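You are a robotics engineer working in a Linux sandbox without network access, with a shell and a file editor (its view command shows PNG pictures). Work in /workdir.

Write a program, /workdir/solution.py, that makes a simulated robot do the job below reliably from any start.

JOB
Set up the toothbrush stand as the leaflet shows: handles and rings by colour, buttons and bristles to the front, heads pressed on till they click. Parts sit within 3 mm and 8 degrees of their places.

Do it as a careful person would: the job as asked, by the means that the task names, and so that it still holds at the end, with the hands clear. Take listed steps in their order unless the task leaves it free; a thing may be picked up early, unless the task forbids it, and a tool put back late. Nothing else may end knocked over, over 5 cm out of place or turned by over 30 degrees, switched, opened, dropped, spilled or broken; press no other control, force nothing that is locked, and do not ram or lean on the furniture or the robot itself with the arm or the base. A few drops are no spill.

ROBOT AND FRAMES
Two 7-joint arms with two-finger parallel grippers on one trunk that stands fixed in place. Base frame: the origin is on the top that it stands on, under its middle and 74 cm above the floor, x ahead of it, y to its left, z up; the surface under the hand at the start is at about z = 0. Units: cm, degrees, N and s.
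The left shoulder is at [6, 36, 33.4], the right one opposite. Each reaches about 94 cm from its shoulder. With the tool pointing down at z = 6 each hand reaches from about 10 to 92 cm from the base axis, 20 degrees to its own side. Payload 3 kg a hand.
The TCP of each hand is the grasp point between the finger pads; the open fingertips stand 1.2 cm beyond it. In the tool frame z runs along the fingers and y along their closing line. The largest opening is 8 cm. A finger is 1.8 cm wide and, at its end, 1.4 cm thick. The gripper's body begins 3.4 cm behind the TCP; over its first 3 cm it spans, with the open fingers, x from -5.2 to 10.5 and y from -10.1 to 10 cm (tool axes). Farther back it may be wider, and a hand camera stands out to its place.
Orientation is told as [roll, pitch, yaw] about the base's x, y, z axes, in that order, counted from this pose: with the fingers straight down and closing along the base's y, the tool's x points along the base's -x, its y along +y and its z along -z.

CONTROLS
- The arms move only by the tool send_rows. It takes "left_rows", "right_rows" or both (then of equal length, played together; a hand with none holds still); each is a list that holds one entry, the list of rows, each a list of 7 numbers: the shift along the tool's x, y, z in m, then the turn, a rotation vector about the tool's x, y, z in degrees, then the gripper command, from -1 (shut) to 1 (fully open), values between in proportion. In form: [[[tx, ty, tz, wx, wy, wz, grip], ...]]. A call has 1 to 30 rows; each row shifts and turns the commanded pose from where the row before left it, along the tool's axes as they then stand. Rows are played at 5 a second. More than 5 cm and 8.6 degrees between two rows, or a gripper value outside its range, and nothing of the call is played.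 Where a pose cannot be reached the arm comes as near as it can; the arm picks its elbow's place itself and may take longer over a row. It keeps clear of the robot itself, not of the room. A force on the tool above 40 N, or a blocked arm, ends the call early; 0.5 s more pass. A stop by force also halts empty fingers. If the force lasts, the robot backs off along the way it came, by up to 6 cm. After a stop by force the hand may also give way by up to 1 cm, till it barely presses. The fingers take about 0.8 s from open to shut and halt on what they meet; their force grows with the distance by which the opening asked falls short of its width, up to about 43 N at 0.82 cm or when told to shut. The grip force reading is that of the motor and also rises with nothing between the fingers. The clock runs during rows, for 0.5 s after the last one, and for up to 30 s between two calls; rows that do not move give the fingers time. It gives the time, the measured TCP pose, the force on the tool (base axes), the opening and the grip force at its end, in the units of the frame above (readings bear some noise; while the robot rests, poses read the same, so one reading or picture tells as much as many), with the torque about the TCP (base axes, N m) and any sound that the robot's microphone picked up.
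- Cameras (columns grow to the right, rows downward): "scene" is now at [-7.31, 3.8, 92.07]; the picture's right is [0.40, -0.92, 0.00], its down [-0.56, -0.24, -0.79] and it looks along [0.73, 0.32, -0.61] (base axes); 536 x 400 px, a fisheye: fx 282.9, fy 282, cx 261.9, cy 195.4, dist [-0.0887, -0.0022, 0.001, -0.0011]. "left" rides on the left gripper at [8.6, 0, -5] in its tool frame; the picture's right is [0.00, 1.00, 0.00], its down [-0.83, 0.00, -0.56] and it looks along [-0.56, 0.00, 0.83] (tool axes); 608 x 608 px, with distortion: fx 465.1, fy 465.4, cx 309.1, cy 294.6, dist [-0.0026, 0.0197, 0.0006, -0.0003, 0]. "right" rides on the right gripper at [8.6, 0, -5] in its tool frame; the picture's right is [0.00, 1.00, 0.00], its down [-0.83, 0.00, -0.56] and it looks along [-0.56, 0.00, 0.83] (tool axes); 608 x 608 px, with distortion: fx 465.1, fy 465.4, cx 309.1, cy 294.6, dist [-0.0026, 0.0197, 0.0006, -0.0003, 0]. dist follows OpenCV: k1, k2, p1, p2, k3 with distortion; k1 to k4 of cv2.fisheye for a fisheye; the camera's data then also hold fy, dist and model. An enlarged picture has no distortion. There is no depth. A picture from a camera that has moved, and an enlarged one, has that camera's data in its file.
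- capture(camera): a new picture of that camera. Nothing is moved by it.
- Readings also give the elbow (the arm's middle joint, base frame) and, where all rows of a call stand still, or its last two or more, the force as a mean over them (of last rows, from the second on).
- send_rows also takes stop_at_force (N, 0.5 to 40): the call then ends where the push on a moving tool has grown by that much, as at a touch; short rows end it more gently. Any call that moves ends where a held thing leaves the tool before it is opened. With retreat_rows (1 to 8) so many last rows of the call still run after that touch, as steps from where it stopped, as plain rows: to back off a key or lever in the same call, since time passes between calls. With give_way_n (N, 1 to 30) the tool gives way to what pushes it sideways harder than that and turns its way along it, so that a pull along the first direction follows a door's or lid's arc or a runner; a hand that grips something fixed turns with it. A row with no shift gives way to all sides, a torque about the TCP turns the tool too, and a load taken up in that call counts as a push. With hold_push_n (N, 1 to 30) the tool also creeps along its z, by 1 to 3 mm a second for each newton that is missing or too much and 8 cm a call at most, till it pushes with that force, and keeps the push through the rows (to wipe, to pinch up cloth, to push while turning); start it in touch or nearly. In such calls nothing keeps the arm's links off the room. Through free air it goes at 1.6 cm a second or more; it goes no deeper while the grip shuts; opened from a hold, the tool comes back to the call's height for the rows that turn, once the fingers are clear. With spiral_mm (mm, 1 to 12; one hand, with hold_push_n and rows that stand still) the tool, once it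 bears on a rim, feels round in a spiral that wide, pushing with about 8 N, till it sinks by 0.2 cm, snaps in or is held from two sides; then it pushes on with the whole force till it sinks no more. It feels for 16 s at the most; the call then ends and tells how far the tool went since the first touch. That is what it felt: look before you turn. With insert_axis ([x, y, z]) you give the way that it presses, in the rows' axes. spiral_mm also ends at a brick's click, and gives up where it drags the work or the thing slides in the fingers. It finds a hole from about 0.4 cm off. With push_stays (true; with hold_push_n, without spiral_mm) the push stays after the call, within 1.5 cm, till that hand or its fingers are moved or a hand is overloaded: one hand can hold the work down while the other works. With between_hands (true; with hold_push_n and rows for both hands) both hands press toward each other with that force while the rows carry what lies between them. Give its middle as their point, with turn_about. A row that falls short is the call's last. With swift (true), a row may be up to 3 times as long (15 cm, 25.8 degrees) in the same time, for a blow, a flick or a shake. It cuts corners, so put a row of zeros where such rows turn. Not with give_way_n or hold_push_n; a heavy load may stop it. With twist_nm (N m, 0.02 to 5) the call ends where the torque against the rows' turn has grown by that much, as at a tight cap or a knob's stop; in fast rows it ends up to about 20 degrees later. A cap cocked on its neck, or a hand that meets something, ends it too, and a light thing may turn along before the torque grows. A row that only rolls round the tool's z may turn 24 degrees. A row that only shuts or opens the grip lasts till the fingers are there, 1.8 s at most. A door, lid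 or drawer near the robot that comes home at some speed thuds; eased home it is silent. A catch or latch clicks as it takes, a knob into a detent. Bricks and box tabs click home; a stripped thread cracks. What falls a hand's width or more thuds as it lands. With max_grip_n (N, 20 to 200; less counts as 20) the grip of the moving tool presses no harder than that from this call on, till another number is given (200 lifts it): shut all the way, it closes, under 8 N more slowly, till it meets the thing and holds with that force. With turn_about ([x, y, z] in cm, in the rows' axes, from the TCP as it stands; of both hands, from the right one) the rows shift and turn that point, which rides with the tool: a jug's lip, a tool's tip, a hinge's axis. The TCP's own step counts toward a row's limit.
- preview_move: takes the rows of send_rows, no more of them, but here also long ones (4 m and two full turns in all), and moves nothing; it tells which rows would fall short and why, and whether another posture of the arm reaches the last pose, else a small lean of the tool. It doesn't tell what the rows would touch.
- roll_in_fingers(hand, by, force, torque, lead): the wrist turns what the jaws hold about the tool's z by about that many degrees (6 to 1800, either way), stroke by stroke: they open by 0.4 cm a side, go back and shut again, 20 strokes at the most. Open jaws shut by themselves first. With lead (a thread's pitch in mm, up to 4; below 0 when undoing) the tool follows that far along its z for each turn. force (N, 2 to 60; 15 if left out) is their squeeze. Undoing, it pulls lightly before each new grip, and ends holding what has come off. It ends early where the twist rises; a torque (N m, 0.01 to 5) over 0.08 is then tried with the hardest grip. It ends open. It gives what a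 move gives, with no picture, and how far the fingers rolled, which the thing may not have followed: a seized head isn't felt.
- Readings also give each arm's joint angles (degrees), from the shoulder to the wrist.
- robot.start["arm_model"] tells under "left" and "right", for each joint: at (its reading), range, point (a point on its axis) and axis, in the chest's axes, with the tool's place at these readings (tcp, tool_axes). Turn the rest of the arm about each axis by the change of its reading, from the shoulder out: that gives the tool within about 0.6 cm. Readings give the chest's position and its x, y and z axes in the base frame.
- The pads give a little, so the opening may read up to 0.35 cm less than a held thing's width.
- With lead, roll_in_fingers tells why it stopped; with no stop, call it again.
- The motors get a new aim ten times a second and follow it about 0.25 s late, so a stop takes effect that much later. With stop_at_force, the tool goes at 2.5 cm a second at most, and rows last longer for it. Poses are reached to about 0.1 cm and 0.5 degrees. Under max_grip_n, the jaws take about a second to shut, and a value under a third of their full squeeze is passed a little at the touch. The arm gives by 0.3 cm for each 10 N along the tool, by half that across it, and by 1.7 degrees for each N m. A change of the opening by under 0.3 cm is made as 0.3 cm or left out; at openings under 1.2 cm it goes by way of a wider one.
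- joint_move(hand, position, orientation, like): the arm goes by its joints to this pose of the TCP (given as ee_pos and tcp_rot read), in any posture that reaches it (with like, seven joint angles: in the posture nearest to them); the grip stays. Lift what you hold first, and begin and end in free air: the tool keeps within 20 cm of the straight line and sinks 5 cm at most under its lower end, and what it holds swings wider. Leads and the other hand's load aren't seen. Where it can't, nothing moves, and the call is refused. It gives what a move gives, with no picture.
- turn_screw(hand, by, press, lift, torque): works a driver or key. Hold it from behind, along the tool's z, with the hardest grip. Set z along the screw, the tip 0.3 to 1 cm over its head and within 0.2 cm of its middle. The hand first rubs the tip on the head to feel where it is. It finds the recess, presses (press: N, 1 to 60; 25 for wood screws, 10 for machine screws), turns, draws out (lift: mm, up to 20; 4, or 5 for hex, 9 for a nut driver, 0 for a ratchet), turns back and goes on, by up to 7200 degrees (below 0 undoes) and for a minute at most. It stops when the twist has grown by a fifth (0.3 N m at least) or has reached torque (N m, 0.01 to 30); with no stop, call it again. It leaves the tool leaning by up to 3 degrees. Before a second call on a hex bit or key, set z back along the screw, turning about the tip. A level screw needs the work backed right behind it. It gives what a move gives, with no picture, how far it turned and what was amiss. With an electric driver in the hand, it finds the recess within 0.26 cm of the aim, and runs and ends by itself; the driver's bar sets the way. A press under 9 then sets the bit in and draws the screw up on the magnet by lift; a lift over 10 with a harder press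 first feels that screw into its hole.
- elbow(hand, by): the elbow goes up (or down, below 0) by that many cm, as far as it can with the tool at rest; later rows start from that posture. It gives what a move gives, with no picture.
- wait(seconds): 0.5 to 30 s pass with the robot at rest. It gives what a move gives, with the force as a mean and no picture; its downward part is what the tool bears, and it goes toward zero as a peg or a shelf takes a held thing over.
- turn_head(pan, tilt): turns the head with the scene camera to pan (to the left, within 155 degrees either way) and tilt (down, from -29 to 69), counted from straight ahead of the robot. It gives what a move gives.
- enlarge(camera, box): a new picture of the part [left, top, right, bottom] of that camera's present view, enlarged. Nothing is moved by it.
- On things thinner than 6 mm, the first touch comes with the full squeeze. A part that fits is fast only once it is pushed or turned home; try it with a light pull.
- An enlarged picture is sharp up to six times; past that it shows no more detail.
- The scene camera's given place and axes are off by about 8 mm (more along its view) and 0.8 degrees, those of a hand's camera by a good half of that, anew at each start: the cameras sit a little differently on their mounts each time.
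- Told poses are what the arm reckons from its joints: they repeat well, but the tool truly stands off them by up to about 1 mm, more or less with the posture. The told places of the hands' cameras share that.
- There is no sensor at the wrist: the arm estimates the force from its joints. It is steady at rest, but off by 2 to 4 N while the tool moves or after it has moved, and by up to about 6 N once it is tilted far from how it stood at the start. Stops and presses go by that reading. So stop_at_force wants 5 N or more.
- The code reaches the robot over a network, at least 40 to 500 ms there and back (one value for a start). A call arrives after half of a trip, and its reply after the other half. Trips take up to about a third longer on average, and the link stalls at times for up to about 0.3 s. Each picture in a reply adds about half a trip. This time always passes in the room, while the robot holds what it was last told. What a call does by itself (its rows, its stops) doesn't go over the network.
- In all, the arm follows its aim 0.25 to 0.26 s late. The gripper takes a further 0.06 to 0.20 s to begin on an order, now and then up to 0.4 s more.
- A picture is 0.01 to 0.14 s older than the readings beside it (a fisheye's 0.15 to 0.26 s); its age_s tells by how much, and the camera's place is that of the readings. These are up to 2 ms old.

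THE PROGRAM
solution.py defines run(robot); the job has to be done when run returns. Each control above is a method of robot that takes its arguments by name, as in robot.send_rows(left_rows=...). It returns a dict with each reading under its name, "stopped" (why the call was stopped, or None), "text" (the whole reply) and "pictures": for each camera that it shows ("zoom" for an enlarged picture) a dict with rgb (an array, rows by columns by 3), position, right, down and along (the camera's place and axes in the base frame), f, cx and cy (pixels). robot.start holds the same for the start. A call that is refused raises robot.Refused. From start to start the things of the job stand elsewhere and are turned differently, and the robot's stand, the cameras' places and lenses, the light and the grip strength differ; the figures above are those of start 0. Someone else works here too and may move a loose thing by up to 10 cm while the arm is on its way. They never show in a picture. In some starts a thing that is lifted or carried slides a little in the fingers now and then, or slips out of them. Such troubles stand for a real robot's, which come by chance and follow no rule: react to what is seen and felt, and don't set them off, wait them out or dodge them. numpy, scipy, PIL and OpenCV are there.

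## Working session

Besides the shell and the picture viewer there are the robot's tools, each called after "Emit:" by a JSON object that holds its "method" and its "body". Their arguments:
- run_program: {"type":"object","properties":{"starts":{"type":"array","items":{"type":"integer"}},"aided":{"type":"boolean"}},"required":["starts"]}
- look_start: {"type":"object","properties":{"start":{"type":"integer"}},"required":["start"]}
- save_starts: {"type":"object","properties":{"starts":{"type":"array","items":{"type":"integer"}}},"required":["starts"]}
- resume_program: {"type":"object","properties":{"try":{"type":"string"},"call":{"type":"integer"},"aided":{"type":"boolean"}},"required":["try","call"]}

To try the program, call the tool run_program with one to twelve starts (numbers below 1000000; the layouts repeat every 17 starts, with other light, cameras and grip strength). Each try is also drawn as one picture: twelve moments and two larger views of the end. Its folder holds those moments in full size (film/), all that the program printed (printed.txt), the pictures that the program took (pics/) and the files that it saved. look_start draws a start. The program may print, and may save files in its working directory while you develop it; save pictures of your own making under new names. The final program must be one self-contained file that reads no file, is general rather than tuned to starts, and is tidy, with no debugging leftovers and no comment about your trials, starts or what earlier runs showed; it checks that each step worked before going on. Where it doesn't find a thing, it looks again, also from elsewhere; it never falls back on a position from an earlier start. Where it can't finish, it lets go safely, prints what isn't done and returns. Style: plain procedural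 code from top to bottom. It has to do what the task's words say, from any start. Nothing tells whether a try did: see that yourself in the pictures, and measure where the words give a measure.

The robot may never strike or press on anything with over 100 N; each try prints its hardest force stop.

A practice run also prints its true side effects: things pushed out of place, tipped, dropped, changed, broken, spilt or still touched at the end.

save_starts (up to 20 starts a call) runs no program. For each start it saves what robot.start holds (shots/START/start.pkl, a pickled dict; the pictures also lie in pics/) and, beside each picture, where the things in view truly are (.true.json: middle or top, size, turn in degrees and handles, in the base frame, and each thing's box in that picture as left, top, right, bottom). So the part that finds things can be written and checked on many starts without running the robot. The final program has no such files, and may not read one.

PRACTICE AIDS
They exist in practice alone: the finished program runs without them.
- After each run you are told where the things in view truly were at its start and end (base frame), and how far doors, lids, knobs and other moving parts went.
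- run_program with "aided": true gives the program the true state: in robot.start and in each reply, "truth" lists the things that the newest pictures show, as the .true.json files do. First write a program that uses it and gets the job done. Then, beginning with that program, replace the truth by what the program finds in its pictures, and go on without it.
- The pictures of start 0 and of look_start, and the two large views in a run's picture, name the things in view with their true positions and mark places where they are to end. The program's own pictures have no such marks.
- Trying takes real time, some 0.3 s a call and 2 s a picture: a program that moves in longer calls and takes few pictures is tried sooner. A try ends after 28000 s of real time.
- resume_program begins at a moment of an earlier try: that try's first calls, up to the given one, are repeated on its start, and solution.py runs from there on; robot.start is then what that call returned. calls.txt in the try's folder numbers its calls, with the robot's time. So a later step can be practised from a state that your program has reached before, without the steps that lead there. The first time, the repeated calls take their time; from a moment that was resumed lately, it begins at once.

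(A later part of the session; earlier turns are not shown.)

Emit:
{"method": "run_program", "body": {"starts": [1,2,3,4,5,6,8,9], "aided": true}}

```text
start 1: the program ran to its end; ended at 450 s after 269 calls; force stops 0; side effects: none; picture: runs/009_start1/film.png
truly, at the start (base frame, cm): toothbrush handle middle [41.6, -25.5, 8.4], turned 90.0 degrees; marker ring middle [60.1, -18.0, 1.3], turned 90.0 degrees; travel cover middle [52.6, 23.0, 5.9], turned 90.0 degrees; toothbrush handle middle [41.6, -18.5, 8.4], turned 90.0 degrees; marker ring middle [60.1, -31.0, 1.3], turned 90.0 degrees; travel cover middle [52.6, 29.8, 5.9], turned 90.0 degrees; toothbrush handle middle [41.6, -32.5, 8.4], turned 90.0 degrees; marker ring middle [60.1, -24.5, 1.3], turned 90.0 degrees; travel cover middle [52.6, 36.6, 5.9], turned 90.0 degrees; rinsing cup middle [41.6, 24.0, 5.2], turned 90.0 degrees; rinsing cup middle [41.6, 35.0, 5.2], turned 90.0 degrees; toothpaste pump middle [61.6, 35.0, 7.7], turned 90.0 degrees; sand timer middle [60.6, 17.0, 5.2], turned 90.0 degrees; dental pick pot middle [60.6, 8.0, 4.1], turned 90.0 degrees; floss case middle [60.6, -3.0, 3.2], turned 90.0 degrees; brush head middle [51.7, -31.0, 4.4], turned 90.0 degrees
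truly, at the end (base frame, cm): toothbrush handle middle [48.7, -9.0, 9.8], turned 88.0 degrees; marker ring middle [48.7, -9.0, 15.1], turned 88.0 degrees; travel cover middle [48.8, -8.9, 18.5], turned 90.0 degrees; toothbrush handle middle [48.7, -2.9, 9.8], turned 90.0 degrees; marker ring middle [48.7, -2.9, 15.1], turned 90.0 degrees; travel cover middle [48.7, -3.0, 18.5], turned 90.0 degrees; toothbrush handle middle [48.7, 3.0, 9.8], turned 90.0 degrees; marker ring middle [48.7, 3.1, 15.1], turned 90.0 degrees; travel cover middle [48.7, 3.1, 18.5], turned 90.0 degrees; rinsing cup middle [42.5, -8.6, 6.6], turned 90.0 degrees; rinsing cup middle [42.5, -1.0, 6.6], turned 90.0 degrees; toothpaste pump middle [42.5, 6.2, 9.1], turned 95.0 degrees; sand timer middle [48.7, 8.4, 6.6], turned 90.0 degrees; dental pick pot middle [48.7, 13.6, 5.5], turned 90.0 degrees; floss case middle [42.5, 12.8, 4.6], turned 90.0 degrees; brush head middle [48.8, 3.0, 19.0], turned 90.0 degrees

start 2: the program ran to its end; ended at 445 s after 269 calls; force stops 0; side effects: none; picture: runs/009_start2/film.png
truly, at the start (base frame, cm): toothbrush handle middle [41.6, -25.5, 8.4], turned 90.0 degrees; marker ring middle [60.1, -18.0, 1.3], turned 90.0 degrees; travel cover middle [52.6, 23.0, 5.9], turned 90.0 degrees; toothbrush handle middle [41.6, -18.5, 8.4], turned 90.0 degrees; marker ring middle [60.1, -31.0, 1.3], turned 90.0 degrees; travel cover middle [52.6, 29.8, 5.9], turned 90.0 degrees; toothbrush handle middle [41.6, -32.5, 8.4], turned 90.0 degrees; marker ring middle [60.1, -24.5, 1.3], turned 90.0 degrees; travel cover middle [52.6, 36.6, 5.9], turned 90.0 degrees; rinsing cup middle [41.6, 24.0, 5.2], turned 90.0 degrees; rinsing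 cup middle [41.6, 35.0, 5.2], turned 90.0 degrees; toothpaste pump middle [61.6, 35.0, 7.7], turned 90.0 degrees; sand timer middle [60.6, 17.0, 5.2], turned 90.0 degrees; dental pick pot middle [60.6, 8.0, 4.1], turned 90.0 degrees; floss case middle [60.6, -3.0, 3.2], turned 90.0 degrees; brush head middle [51.7, -31.0, 4.4], turned 90.0 degrees
truly, at the end (base frame, cm): toothbrush handle middle [48.7, -9.0, 9.8], turned 90.0 degrees; marker ring middle [48.7, -8.9, 15.1], turned 92.0 degrees; travel cover middle [48.7, -9.0, 18.5], turned 90.0 degrees; toothbrush handle middle [48.7, -3.0, 9.8], turned 90.0 degrees; marker ring middle [48.7, -3.0, 15.1], turned 90.0 degrees; travel cover middle [48.7, -2.9, 18.5], turned 90.0 degrees; toothbrush handle middle [48.7, 3.1, 9.8], turned 90.0 degrees; marker ring middle [48.7, 3.1, 15.1], turned 90.0 degrees; travel cover middle [48.7, 3.1, 18.5], turned 90.0 degrees; rinsing cup middle [42.5, -8.6, 6.6], turned 90.0 degrees; rinsing cup middle [42.6, -0.9, 6.6], turned 90.0 degrees; toothpaste pump middle [42.5, 6.2, 9.1], turned 90.0 degrees; sand timer middle [48.7, 8.5, 6.6], turned 90.0 degrees; dental pick pot middle [48.6, 13.6, 5.5], turned 90.0 degrees; floss case middle [42.5, 12.9, 4.6], turned 90.0 degrees; brush head middle [48.8, 3.1, 19.0], turned 90.0 degrees

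start 3: the program ran to its end; ended at 464 s after 269 calls; force stops 0; side effects: none; picture: runs/009_start3/film.png
truly, at the start (base frame, cm): toothbrush handle middle [41.6, -25.5, 8.4], turned 90.0 degrees; marker ring middle [60.1, -18.0, 1.3], turned 90.0 degrees; travel cover middle [52.6, 23.0, 5.9], turned 90.0 degrees; toothbrush handle middle [41.6, -18.5, 8.4], turned 90.0 degrees; marker ring middle [60.1, -31.0, 1.3], turned 90.0 degrees; travel cover middle [52.6, 29.8, 5.9], turned 90.0 degrees; toothbrush handle middle [41.6, -32.5, 8.4], turned 90.0 degrees; marker ring middle [60.1, -24.5, 1.3], turned 90.0 degrees; travel cover middle [52.6, 36.6, 5.9], turned 90.0 degrees; rinsing cup middle [41.6, 24.0, 5.2], turned 90.0 degrees; rinsing cup middle [41.6, 35.0, 5.2], turned 90.0 degrees; toothpaste pump middle [61.6, 35.0, 7.7], turned 90.0 degrees; sand timer middle [60.6, 17.0, 5.2], turned 90.0 degrees; dental pick pot middle [60.6, 8.0, 4.1], turned 90.0 degrees; floss case middle [60.6, -3.0, 3.2], turned 90.0 degrees; brush head middle [51.7, -31.0, 4.4], turned 90.0 degrees
truly, at the end (base frame, cm): toothbrush handle middle [48.7, -9.0, 9.8], turned 89.0 degrees; marker ring middle [48.7, -9.0, 15.1], turned 92.0 degrees; travel cover middle [48.7, -9.0, 18.5], turned 90.0 degrees; toothbrush handle middle [48.7, -3.0, 9.8], turned 90.0 degrees; marker ring middle [48.7, -3.0, 15.1], turned 90.0 degrees; travel cover middle [48.7, -3.1, 18.5], turned 90.0 degrees; toothbrush handle middle [48.7, 3.0, 9.8], turned 90.0 degrees; marker ring middle [48.8, 3.0, 15.1], turned 90.0 degrees; travel cover middle [48.7, 3.0, 18.5], turned 98.0 degrees; rinsing cup middle [42.5, -8.6, 6.6], turned 90.0 degrees;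 rinsing cup middle [42.5, -1.0, 6.6], turned 90.0 degrees; toothpaste pump middle [42.5, 6.3, 9.1], turned 90.0 degrees; sand timer middle [48.7, 8.4, 6.6], turned 90.0 degrees; dental pick pot middle [48.7, 13.4, 5.5], turned 90.0 degrees; floss case middle [42.5, 12.7, 4.6], turned 90.0 degrees; brush head middle [48.8, 3.0, 19.0], turned 90.0 degrees

start 4: the program ran to its end; ended at 423 s after 269 calls; force stops 0; side effects: none; picture: runs/009_start4/film.png
truly, at the start (base frame, cm): toothbrush handle middle [41.6, -25.5, 8.4], turned 90.0 degrees; marker ring middle [60.1, -18.0, 1.3], turned 90.0 degrees; travel cover middle [52.6, 23.0, 5.9], turned 90.0 degrees; toothbrush handle middle [41.6, -18.5, 8.4], turned 90.0 degrees; marker ring middle [60.1, -31.0, 1.3], turned 90.0 degrees; travel cover middle [52.6, 29.8, 5.9], turned 90.0 degrees; toothbrush handle middle [41.6, -32.5, 8.4], turned 90.0 degrees; marker ring middle [60.1, -24.5, 1.3], turned 90.0 degrees; travel cover middle [52.6, 36.6, 5.9], turned 90.0 degrees; rinsing cup middle [41.6, 24.0, 5.2], turned 90.0 degrees; rinsing cup middle [41.6, 35.0, 5.2], turned 90.0 degrees; toothpaste pump middle [61.6, 35.0, 7.7], turned 90.0 degrees; sand timer middle [60.6, 17.0, 5.2], turned 90.0 degrees; dental pick pot middle [60.6, 8.0, 4.1], turned 90.0 degrees; floss case middle [60.6, -3.0, 3.2], turned 90.0 degrees; brush head middle [51.7, -31.0, 4.4], turned 90.0 degrees
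truly, at the end (base frame, cm): toothbrush handle middle [48.7, -9.0, 9.8], turned 89.0 degrees; marker ring middle [48.7, -9.0, 15.1], turned 90.0 degrees; travel cover middle [48.7, -8.9, 18.5], turned 90.0 degrees; toothbrush handle middle [48.7, -3.0, 9.8], turned 90.0 degrees; marker ring middle [48.6, -3.0, 15.1], turned 90.0 degrees; travel cover middle [48.7, -3.1, 18.5], turned 90.0 degrees; toothbrush handle middle [48.7, 3.0, 9.8], turned 90.0 degrees; marker ring middle [48.7, 3.1, 15.1], turned 90.0 degrees; travel cover middle [48.7, 3.0, 18.5], turned 90.0 degrees; rinsing cup middle [42.5, -8.6, 6.6], turned 90.0 degrees; rinsing cup middle [42.5, -1.1, 6.6], turned 90.0 degrees; toothpaste pump middle [42.5, 6.2, 9.1], turned 90.0 degrees; sand timer middle [48.7, 8.4, 6.6], turned 90.0 degrees; dental pick pot middle [48.7, 13.5, 5.5], turned 90.0 degrees; floss case middle [42.4, 12.8, 4.6], turned 90.0 degrees; brush head middle [48.8, 3.0, 19.0], turned 90.0 degrees

start 5: the program ran to its end; ended at 434 s after 269 calls; force stops 0; side effects: none; picture: runs/009_start5/film.png
truly, at the start (base frame, cm): toothbrush handle middle [41.6, -25.5, 8.4], turned 90.0 degrees; marker ring middle [60.1, -18.0, 1.3], turned 90.0 degrees; travel cover middle [52.6, 23.0, 5.9], turned 90.0 degrees; toothbrush handle middle [41.6, -18.5, 8.4], turned 90.0 degrees; marker ring middle [60.1, -31.0, 1.3], turned 90.0 degrees; travel cover middle [52.6, 29.8, 5.9], turned 90.0 degrees; toothbrush handle middle [41.6, -32.5, 8.4], turned 90.0 degrees; marker ring middle [60.1, -24.5, 1.3], turned 90.0 degrees; travel cover middle [52.6, 36.6, 5.9], turned 90.0 degrees; rinsing cup middle [41.6, 24.0, 5.2], turned 90.0 degrees; rinsing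 cup middle [41.6, 35.0, 5.2], turned 90.0 degrees; toothpaste pump middle [61.6, 35.0, 7.7], turned 90.0 degrees; sand timer middle [60.6, 17.0, 5.2], turned 90.0 degrees; dental pick pot middle [60.6, 8.0, 4.1], turned 90.0 degrees; floss case middle [60.6, -3.0, 3.2], turned 90.0 degrees; brush head middle [51.7, -31.0, 4.4], turned 90.0 degrees
truly, at the end (base frame, cm): toothbrush handle middle [48.7, -9.0, 9.8], turned 88.0 degrees; marker ring middle [48.6, -9.0, 15.1], turned 90.0 degrees; travel cover middle [48.7, -9.0, 18.5], turned 81.0 degrees; toothbrush handle middle [48.7, -3.0, 9.8], turned 90.0 degrees; marker ring middle [48.7, -3.0, 15.1], turned 90.0 degrees; travel cover middle [48.6, -3.0, 18.5], turned 90.0 degrees; toothbrush handle middle [48.7, 3.0, 9.8], turned 90.0 degrees; marker ring middle [48.7, 3.0, 15.1], turned 90.0 degrees; travel cover middle [48.7, 3.0, 18.5], turned 90.0 degrees; rinsing cup middle [42.5, -8.6, 6.6], turned 90.0 degrees; rinsing cup middle [42.5, -1.0, 6.6], turned 90.0 degrees; toothpaste pump middle [42.5, 6.3, 9.1], turned 90.0 degrees; sand timer middle [48.7, 8.4, 6.6], turned 90.0 degrees; dental pick pot middle [48.8, 13.6, 5.5], turned 90.0 degrees; floss case middle [42.5, 12.8, 4.6], turned 90.0 degrees; brush head middle [48.8, 3.0, 19.0], turned 90.0 degrees

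start 6: the program ran to its end; ended at 445 s after 269 calls; force stops 0; side effects: none; picture: runs/009_start6/film.png
truly, at the start (base frame, cm): toothbrush handle middle [41.6, -25.5, 8.4], turned 90.0 degrees; marker ring middle [60.1, -18.0, 1.3], turned 90.0 degrees; travel cover middle [52.6, 23.0, 5.9], turned 90.0 degrees; toothbrush handle middle [41.6, -18.5, 8.4], turned 90.0 degrees; marker ring middle [60.1, -31.0, 1.3], turned 90.0 degrees; travel cover middle [52.6, 29.8, 5.9], turned 90.0 degrees; toothbrush handle middle [41.6, -32.5, 8.4], turned 90.0 degrees; marker ring middle [60.1, -24.5, 1.3], turned 90.0 degrees; travel cover middle [52.6, 36.6, 5.9], turned 90.0 degrees; rinsing cup middle [41.6, 24.0, 5.2], turned 90.0 degrees; rinsing cup middle [41.6, 35.0, 5.2], turned 90.0 degrees; toothpaste pump middle [61.6, 35.0, 7.7], turned 90.0 degrees; sand timer middle [60.6, 17.0, 5.2], turned 90.0 degrees; dental pick pot middle [60.6, 8.0, 4.1], turned 90.0 degrees; floss case middle [60.6, -3.0, 3.2], turned 90.0 degrees; brush head middle [51.7, -31.0, 4.4], turned 90.0 degrees
truly, at the end (base frame, cm): toothbrush handle middle [48.7, -9.0, 9.8], turned 89.0 degrees; marker ring middle [48.7, -9.0, 15.1], turned 91.0 degrees; travel cover middle [48.7, -8.9, 18.5], turned 90.0 degrees; toothbrush handle middle [48.7, -3.0, 9.8], turned 90.0 degrees; marker ring middle [48.7, -3.1, 15.1], turned 90.0 degrees; travel cover middle [48.7, -2.9, 18.5], turned 90.0 degrees; toothbrush handle middle [48.7, 3.0, 9.8], turned 90.0 degrees; marker ring middle [48.8, 3.0, 15.1], turned 115.0 degrees; travel cover middle [48.7, 2.9, 18.5], turned 90.0 degrees; rinsing cup middle [42.5, -8.6, 6.6], turned 91.0 degrees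; rinsing cup middle [42.6, -0.9, 6.6], turned 90.0 degrees; toothpaste pump middle [42.5, 6.3, 9.1], turned 90.0 degrees; sand timer middle [48.7, 8.5, 6.6], turned 90.0 degrees; dental pick pot middle [48.7, 13.6, 5.5], turned 90.0 degrees; floss case middle [42.5, 12.9, 4.6], turned 90.0 degrees; brush head middle [48.8, 3.0, 19.0], turned 90.0 degrees

start 8: the program ran to its end; ended at 494 s after 269 calls; force stops 0; side effects: none; picture: runs/009_start8/film.png
truly, at the start (base frame, cm): toothbrush handle middle [41.6, -25.5, 8.4], turned 90.0 degrees; marker ring middle [60.1, -18.0, 1.3], turned 90.0 degrees; travel cover middle [52.6, 23.0, 5.9], turned 90.0 degrees; toothbrush handle middle [41.6, -18.5, 8.4], turned 90.0 degrees; marker ring middle [60.1, -31.0, 1.3], turned 90.0 degrees; travel cover middle [52.6, 29.8, 5.9], turned 90.0 degrees; toothbrush handle middle [41.6, -32.5, 8.4], turned 90.0 degrees; marker ring middle [60.1, -24.5, 1.3], turned 90.0 degrees; travel cover middle [52.6, 36.6, 5.9], turned 90.0 degrees; rinsing cup middle [41.6, 24.0, 5.2], turned 90.0 degrees; rinsing cup middle [41.6, 35.0, 5.2], turned 90.0 degrees; toothpaste pump middle [61.6, 35.0, 7.7], turned 90.0 degrees; sand timer middle [60.6, 17.0, 5.2], turned 90.0 degrees; dental pick pot middle [60.6, 8.0, 4.1], turned 90.0 degrees; floss case middle [60.6, -3.0, 3.2], turned 90.0 degrees; brush head middle [51.7, -31.0, 4.4], turned 90.0 degrees
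truly, at the end (base frame, cm): toothbrush handle middle [48.7, -9.0, 9.8], turned 88.0 degrees; marker ring middle [48.7, -9.0, 15.1], turned 89.0 degrees; travel cover middle [48.7, -8.9, 18.5], turned 90.0 degrees; toothbrush handle middle [48.7, -3.0, 9.8], turned 90.0 degrees; marker ring middle [48.7, -3.0, 15.1], turned 90.0 degrees; travel cover middle [48.7, -3.0, 18.5], turned 90.0 degrees; toothbrush handle middle [48.7, 3.0, 9.8], turned 90.0 degrees; marker ring middle [48.8, 2.9, 15.1], turned 90.0 degrees; travel cover middle [48.7, 2.9, 18.5], turned 91.0 degrees; rinsing cup middle [42.5, -8.6, 6.6], turned 90.0 degrees; rinsing cup middle [42.6, -0.9, 6.6], turned 90.0 degrees; toothpaste pump middle [42.5, 6.3, 9.1], turned 90.0 degrees; sand timer middle [48.7, 8.5, 6.6], turned 90.0 degrees; dental pick pot middle [48.7, 13.6, 5.5], turned 90.0 degrees; floss case middle [42.4, 12.8, 4.6], turned 90.0 degrees; brush head middle [48.8, 3.0, 19.0], turned 90.0 degrees

start 9: the program ran to its end; ended at 477 s after 269 calls; force stops 0; side effects: none; picture: runs/009_start9/film.png
truly, at the start (base frame, cm): toothbrush handle middle [41.6, -25.5, 8.4], turned 90.0 degrees; marker ring middle [60.1, -18.0, 1.3], turned 90.0 degrees; travel cover middle [52.6, 23.0, 5.9], turned 90.0 degrees; toothbrush handle middle [41.6, -18.5, 8.4], turned 90.0 degrees; marker ring middle [60.1, -31.0, 1.3], turned 90.0 degrees; travel cover middle [52.6, 29.8, 5.9], turned 90.0 degrees; toothbrush handle middle [41.6, -32.5, 8.4], turned 90.0 degrees; marker ring middle [60.1, -24.5, 1.3], turned 90.0 degrees; travel cover middle [52.6, 36.6, 5.9], turned 90.0 degrees; rinsing cup middle [41.6, 24.0, 5.2], turned 90.0 degrees; rinsing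 cup middle [41.6, 35.0, 5.2], turned 90.0 degrees; toothpaste pump middle [61.6, 35.0, 7.7], turned 90.0 degrees; sand timer middle [60.6, 17.0, 5.2], turned 90.0 degrees; dental pick pot middle [60.6, 8.0, 4.1], turned 90.0 degrees; floss case middle [60.6, -3.0, 3.2], turned 90.0 degrees; brush head middle [51.7, -31.0, 4.4], turned 90.0 degrees
truly, at the end (base frame, cm): toothbrush handle middle [48.7, -9.0, 9.8], turned 88.0 degrees; marker ring middle [48.7, -9.0, 15.1], turned 90.0 degrees; travel cover middle [48.7, -8.9, 18.5], turned 90.0 degrees; toothbrush handle middle [48.7, -3.0, 9.8], turned 90.0 degrees; marker ring middle [48.7, -3.0, 15.1], turned 90.0 degrees; travel cover middle [48.8, -2.9, 18.5], turned 90.0 degrees; toothbrush handle middle [48.7, 3.0, 9.8], turned 90.0 degrees; marker ring middle [48.7, 3.1, 15.1], turned 90.0 degrees; travel cover middle [48.7, 3.1, 18.5], turned 90.0 degrees; rinsing cup middle [42.5, -8.6, 6.6], turned 90.0 degrees; rinsing cup middle [42.5, -0.9, 6.6], turned 90.0 degrees; toothpaste pump middle [42.6, 6.2, 9.1], turned 90.0 degrees; sand timer middle [48.8, 8.4, 6.6], turned 90.0 degrees; dental pick pot middle [48.7, 13.6, 5.5], turned 90.0 degrees; floss case middle [42.5, 12.8, 4.6], turned 90.0 degrees; brush head middle [48.8, 3.0, 19.0], turned 90.0 degrees
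```

```bash
cd /workdir; ls runs/009_start1; for s in 1 2 3 4 5 6 8 9; do echo "## $s"; grep -E '<<<|NOT|stopped|^press' runs/009_start$s/log.txt | sed -E 's/ j \[[^]]*\]//; s/, /,/g' | cut -c1-170; done; grep held runs/009_start*/log.txt | awk '{print $3,$4,$5,$7}' | sort | awk '{print $4}' | sort | uniq -c
```

```text
calls.txt
film
film.png
log.txt
pics
printed.txt
solution.py
## 1
down r [48.7,-8.98,19.7] err [0.1,0.06,0.27] [-0.0,-0.1,-0.1] F [2.0,0.4,1.0] w 1.1 35.5 stopped in row 9 (right hand): the force on the tool changed by as much as was as
press r [48.8,-8.92,19.97] err [0.2,0.1,-0.64] [0.2,-0.6,0.1] F [-0.6,-0.2,27.6] w 1.1 36.5  299.4 ['heard: snap']
down r [48.7,-2.98,19.7] err [0.04,0.07,0.29] [-0.1,0.1,0.1] F [2.0,-1.1,3.2] w 1.1 36.3 stopped in row 9 (right hand): the force on the tool changed by as much as was as
press r [48.74,-2.91,19.99] err [0.17,0.13,-0.66] [0.3,-0.6,0.0] F [0.5,-2.6,27.9] w 1.1 35.6  325.4 ['heard: snap']
press r [48.7,3.02,19.7] err [0.23,0.23,-0.33] [0.4,-0.4,0.0] F [-0.1,-3.4,28.5] w 1.1 36.2  352.9 ['heard: snap']
## 2
down r [48.7,-8.98,19.7] err [0.09,0.03,0.28] [0.1,-0.1,0.1] F [-0.5,0.2,0.7] w 1.14 30.2 stopped in row 9 (right hand): the force on the tool changed by as much as was a
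press r [48.79,-8.95,19.98] err [0.15,0.12,-0.75] [0.2,-0.7,0.1] F [-1.5,-1.2,27.0] w 1.17 30.3  296.2 ['heard: snap']
down r [48.7,-2.98,19.7] err [0.12,0.0,0.27] [-0.1,-0.1,-0.2] F [1.4,-0.2,0.7] w 1.14 30.0 stopped in row 9 (right hand): the force on the tool changed by as much as was 
press r [48.82,-2.98,19.97] err [0.18,0.13,-0.7] [0.3,-0.6,-0.1] F [-0.4,-0.5,27.9] w 1.14 30.0  322.0 ['heard: snap']
down r [48.7,3.02,19.7] err [0.03,0.05,0.4] [-0.1,0.0,0.0] F [-0.8,0.7,-0.3] w 1.12 30.3 stopped in row 9 (right hand): the force on the tool changed by as much as was as
press r [48.73,3.07,20.1] err [0.17,0.18,-0.92] [0.5,-0.7,0.0] F [-1.5,-1.1,26.7] w 1.19 29.8  349.5 ['heard: snap']
## 3
press r [48.7,-8.98,19.7] err [0.33,0.11,-0.51] [0.4,-0.6,0.2] F [-0.8,-3.2,27.7] w 1.17 28.2  309.8 ['heard: snap']
press r [48.7,-2.98,19.7] err [0.31,0.22,-0.39] [0.4,-0.8,-0.2] F [-0.3,-4.0,27.4] w 1.14 29.0  336.4 ['heard: snap']
press r [48.7,3.02,19.7] err [0.19,0.18,-0.47] [0.4,-0.7,0.0] F [0.5,-2.7,27.6] w 1.17 29.3  364.7 ['heard: snap']
## 4
down r [48.7,-8.98,19.7] err [0.02,-0.02,0.88] [0.0,-0.1,0.1] F [-1.6,0.7,-3.0] w 1.14 30.0 stopped in row 8 (right hand): the force on the tool changed by as much as was
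press r [48.72,-9.0,20.58] err [0.25,0.17,-1.2] [0.2,-0.8,0.0] F [-3.1,-0.1,27.8] w 1.1 29.7  281.0 ['heard: snap']
down r [48.7,-2.98,19.7] err [0.01,-0.01,0.64] [-0.1,-0.0,0.1] F [-0.9,-0.8,-2.9] w 1.1 29.9 stopped in row 9 (right hand): the force on the tool changed by as much as wa
press r [48.71,-2.99,20.34] err [0.27,0.2,-0.99] [0.5,-0.9,0.0] F [-2.3,0.3,27.7] w 1.14 29.8  305.1 ['heard: snap']
    held [0.05,0.03,0.08] 90.0 3 <<<<<<
down r [48.7,3.02,19.7] err [-0.02,0.05,0.86] [0.1,0.1,-0.2] F [-0.3,0.1,-1.4] w 1.14 30.1 stopped in row 8 (right hand): the force on the tool changed by as much as was 
press r [48.68,3.07,20.56] err [0.24,0.17,-1.19] [0.5,-0.8,0.0] F [-0.6,0.0,27.0] w 1.14 29.6  330.8 ['heard: snap']
## 5
down r [48.7,-8.98,19.7] err [0.07,0.08,0.32] [-0.1,-0.0,0.2] F [2.1,-0.2,0.7] w 1.13 27.1 stopped in row 9 (right hand): the force on the tool changed by as much as was 
press r [48.77,-8.9,20.02] err [0.29,0.12,-0.63] [0.3,-0.7,0.0] F [-0.4,-1.7,28.7] w 1.13 26.8  288.0 ['heard: snap']
press r [48.7,-2.98,19.7] err [0.25,0.2,-0.32] [0.5,-0.8,-0.2] F [-1.6,-1.2,28.1] w 1.13 26.7  313.0 ['heard: snap']
press r [48.7,3.02,19.7] err [0.18,0.19,-0.36] [0.5,-0.7,-0.1] F [-1.5,-0.5,26.8] w 1.13 26.8  339.7 ['heard: snap']
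## 6
down r [48.7,-8.98,19.7] err [0.12,0.05,0.29] [-0.0,-0.1,-0.1] F [-1.0,0.3,0.1] w 1.16 25.8 stopped in row 9 (right hand): the force on the tool changed by as much as was
press r [48.82,-8.93,19.99] err [0.22,0.11,-0.74] [0.3,-0.6,-0.1] F [-2.3,-1.2,27.7] w 1.16 26.3  295.9 ['heard: snap']
down r [48.7,-2.98,19.7] err [0.02,0.07,0.77] [-0.1,0.0,-0.2] F [-0.4,0.0,-0.7] w 1.16 26.2 stopped in row 9 (right hand): the force on the tool changed by as much as was
press r [48.72,-2.91,20.47] err [0.28,0.14,-1.3] [0.4,-0.8,0.1] F [-1.9,-0.4,26.7] w 1.19 26.5  321.4 ['heard: snap']
down r [48.7,3.02,19.7] err [0.01,0.05,0.27] [0.1,0.1,0.4] F [-1.3,-1.1,1.3] w 1.16 26.1 stopped in row 9 (right hand): the force on the tool changed by as much as was as
press r [48.71,3.07,19.97] err [0.19,0.19,-0.77] [0.4,-0.7,0.0] F [-2.2,-0.8,26.6] w 1.16 26.4  348.6 ['heard: snap']
## 8
    held [3.05,-15.5,-17.35] 90.0 0 <<<<<<
press r [48.7,-8.98,19.7] err [0.34,0.15,-0.45] [0.3,-0.6,0.2] F [-1.6,0.1,27.5] w 1.14 31.1  330.2 ['heard: snap']
    held [3.02,-28.03,-17.3] 90.0 0 <<<<<<
down r [48.7,-2.98,19.7] err [-0.02,0.0,0.25] [0.0,-0.1,0.0] F [0.8,0.5,0.7] w 1.14 30.9 stopped in row 9 (right hand): the force on the tool changed by as much as was as
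press r [48.68,-2.98,19.95] err [0.26,0.16,-0.81] [0.3,-0.7,0.0] F [-0.8,-0.8,26.9] w 1.18 30.9  358.4 ['heard: snap']
down r [48.7,3.02,19.7] err [-0.05,0.02,0.71] [0.0,0.2,0.0] F [-1.8,0.2,-0.7] w 1.14 31.4 stopped in row 9 (right hand): the force on the tool changed by as much as was a
press r [48.65,3.04,20.41] err [0.27,0.2,-1.24] [0.3,-0.8,0.0] F [-0.2,-2.7,26.3] w 1.18 31.2  387.7 ['heard: snap']
## 9
down r [48.7,-8.98,19.7] err [0.1,0.07,0.7] [0.2,0.2,-0.2] F [2.4,0.3,-1.6] w 1.11 43.0 stopped in row 9 (right hand): the force on the tool changed by as much as was ask
press r [48.8,-8.91,20.4] err [0.3,0.13,-1.07] [0.3,-0.8,0.0] F [-1.8,-0.4,28.3] w 1.11 42.7  318.4 ['heard: snap']
down r [48.7,-2.98,19.7] err [0.02,0.0,0.28] [-0.2,-0.2,-0.0] F [1.6,1.4,0.8] w 1.11 42.8 stopped in row 9 (right hand): the force on the tool changed by as much as was a
press r [48.72,-2.98,19.98] err [0.21,0.18,-0.66] [0.3,-0.9,-0.1] F [0.7,-3.0,26.8] w 1.11 42.7  345.7 ['heard: snap']
down r [48.7,3.02,19.7] err [0.07,-0.03,0.27] [-0.2,-0.1,-0.0] F [1.7,-0.8,1.5] w 1.08 43.1 stopped in row 9 (right hand): the force on the tool changed by as much as was
press r [48.77,2.99,19.97] err [0.15,0.15,-0.62] [0.5,-0.6,0.0] F [-0.1,1.9,28.1] w 1.08 42.7  375.3 ['heard: snap']
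    117 0
     18 1
      8 2
      1 3
```

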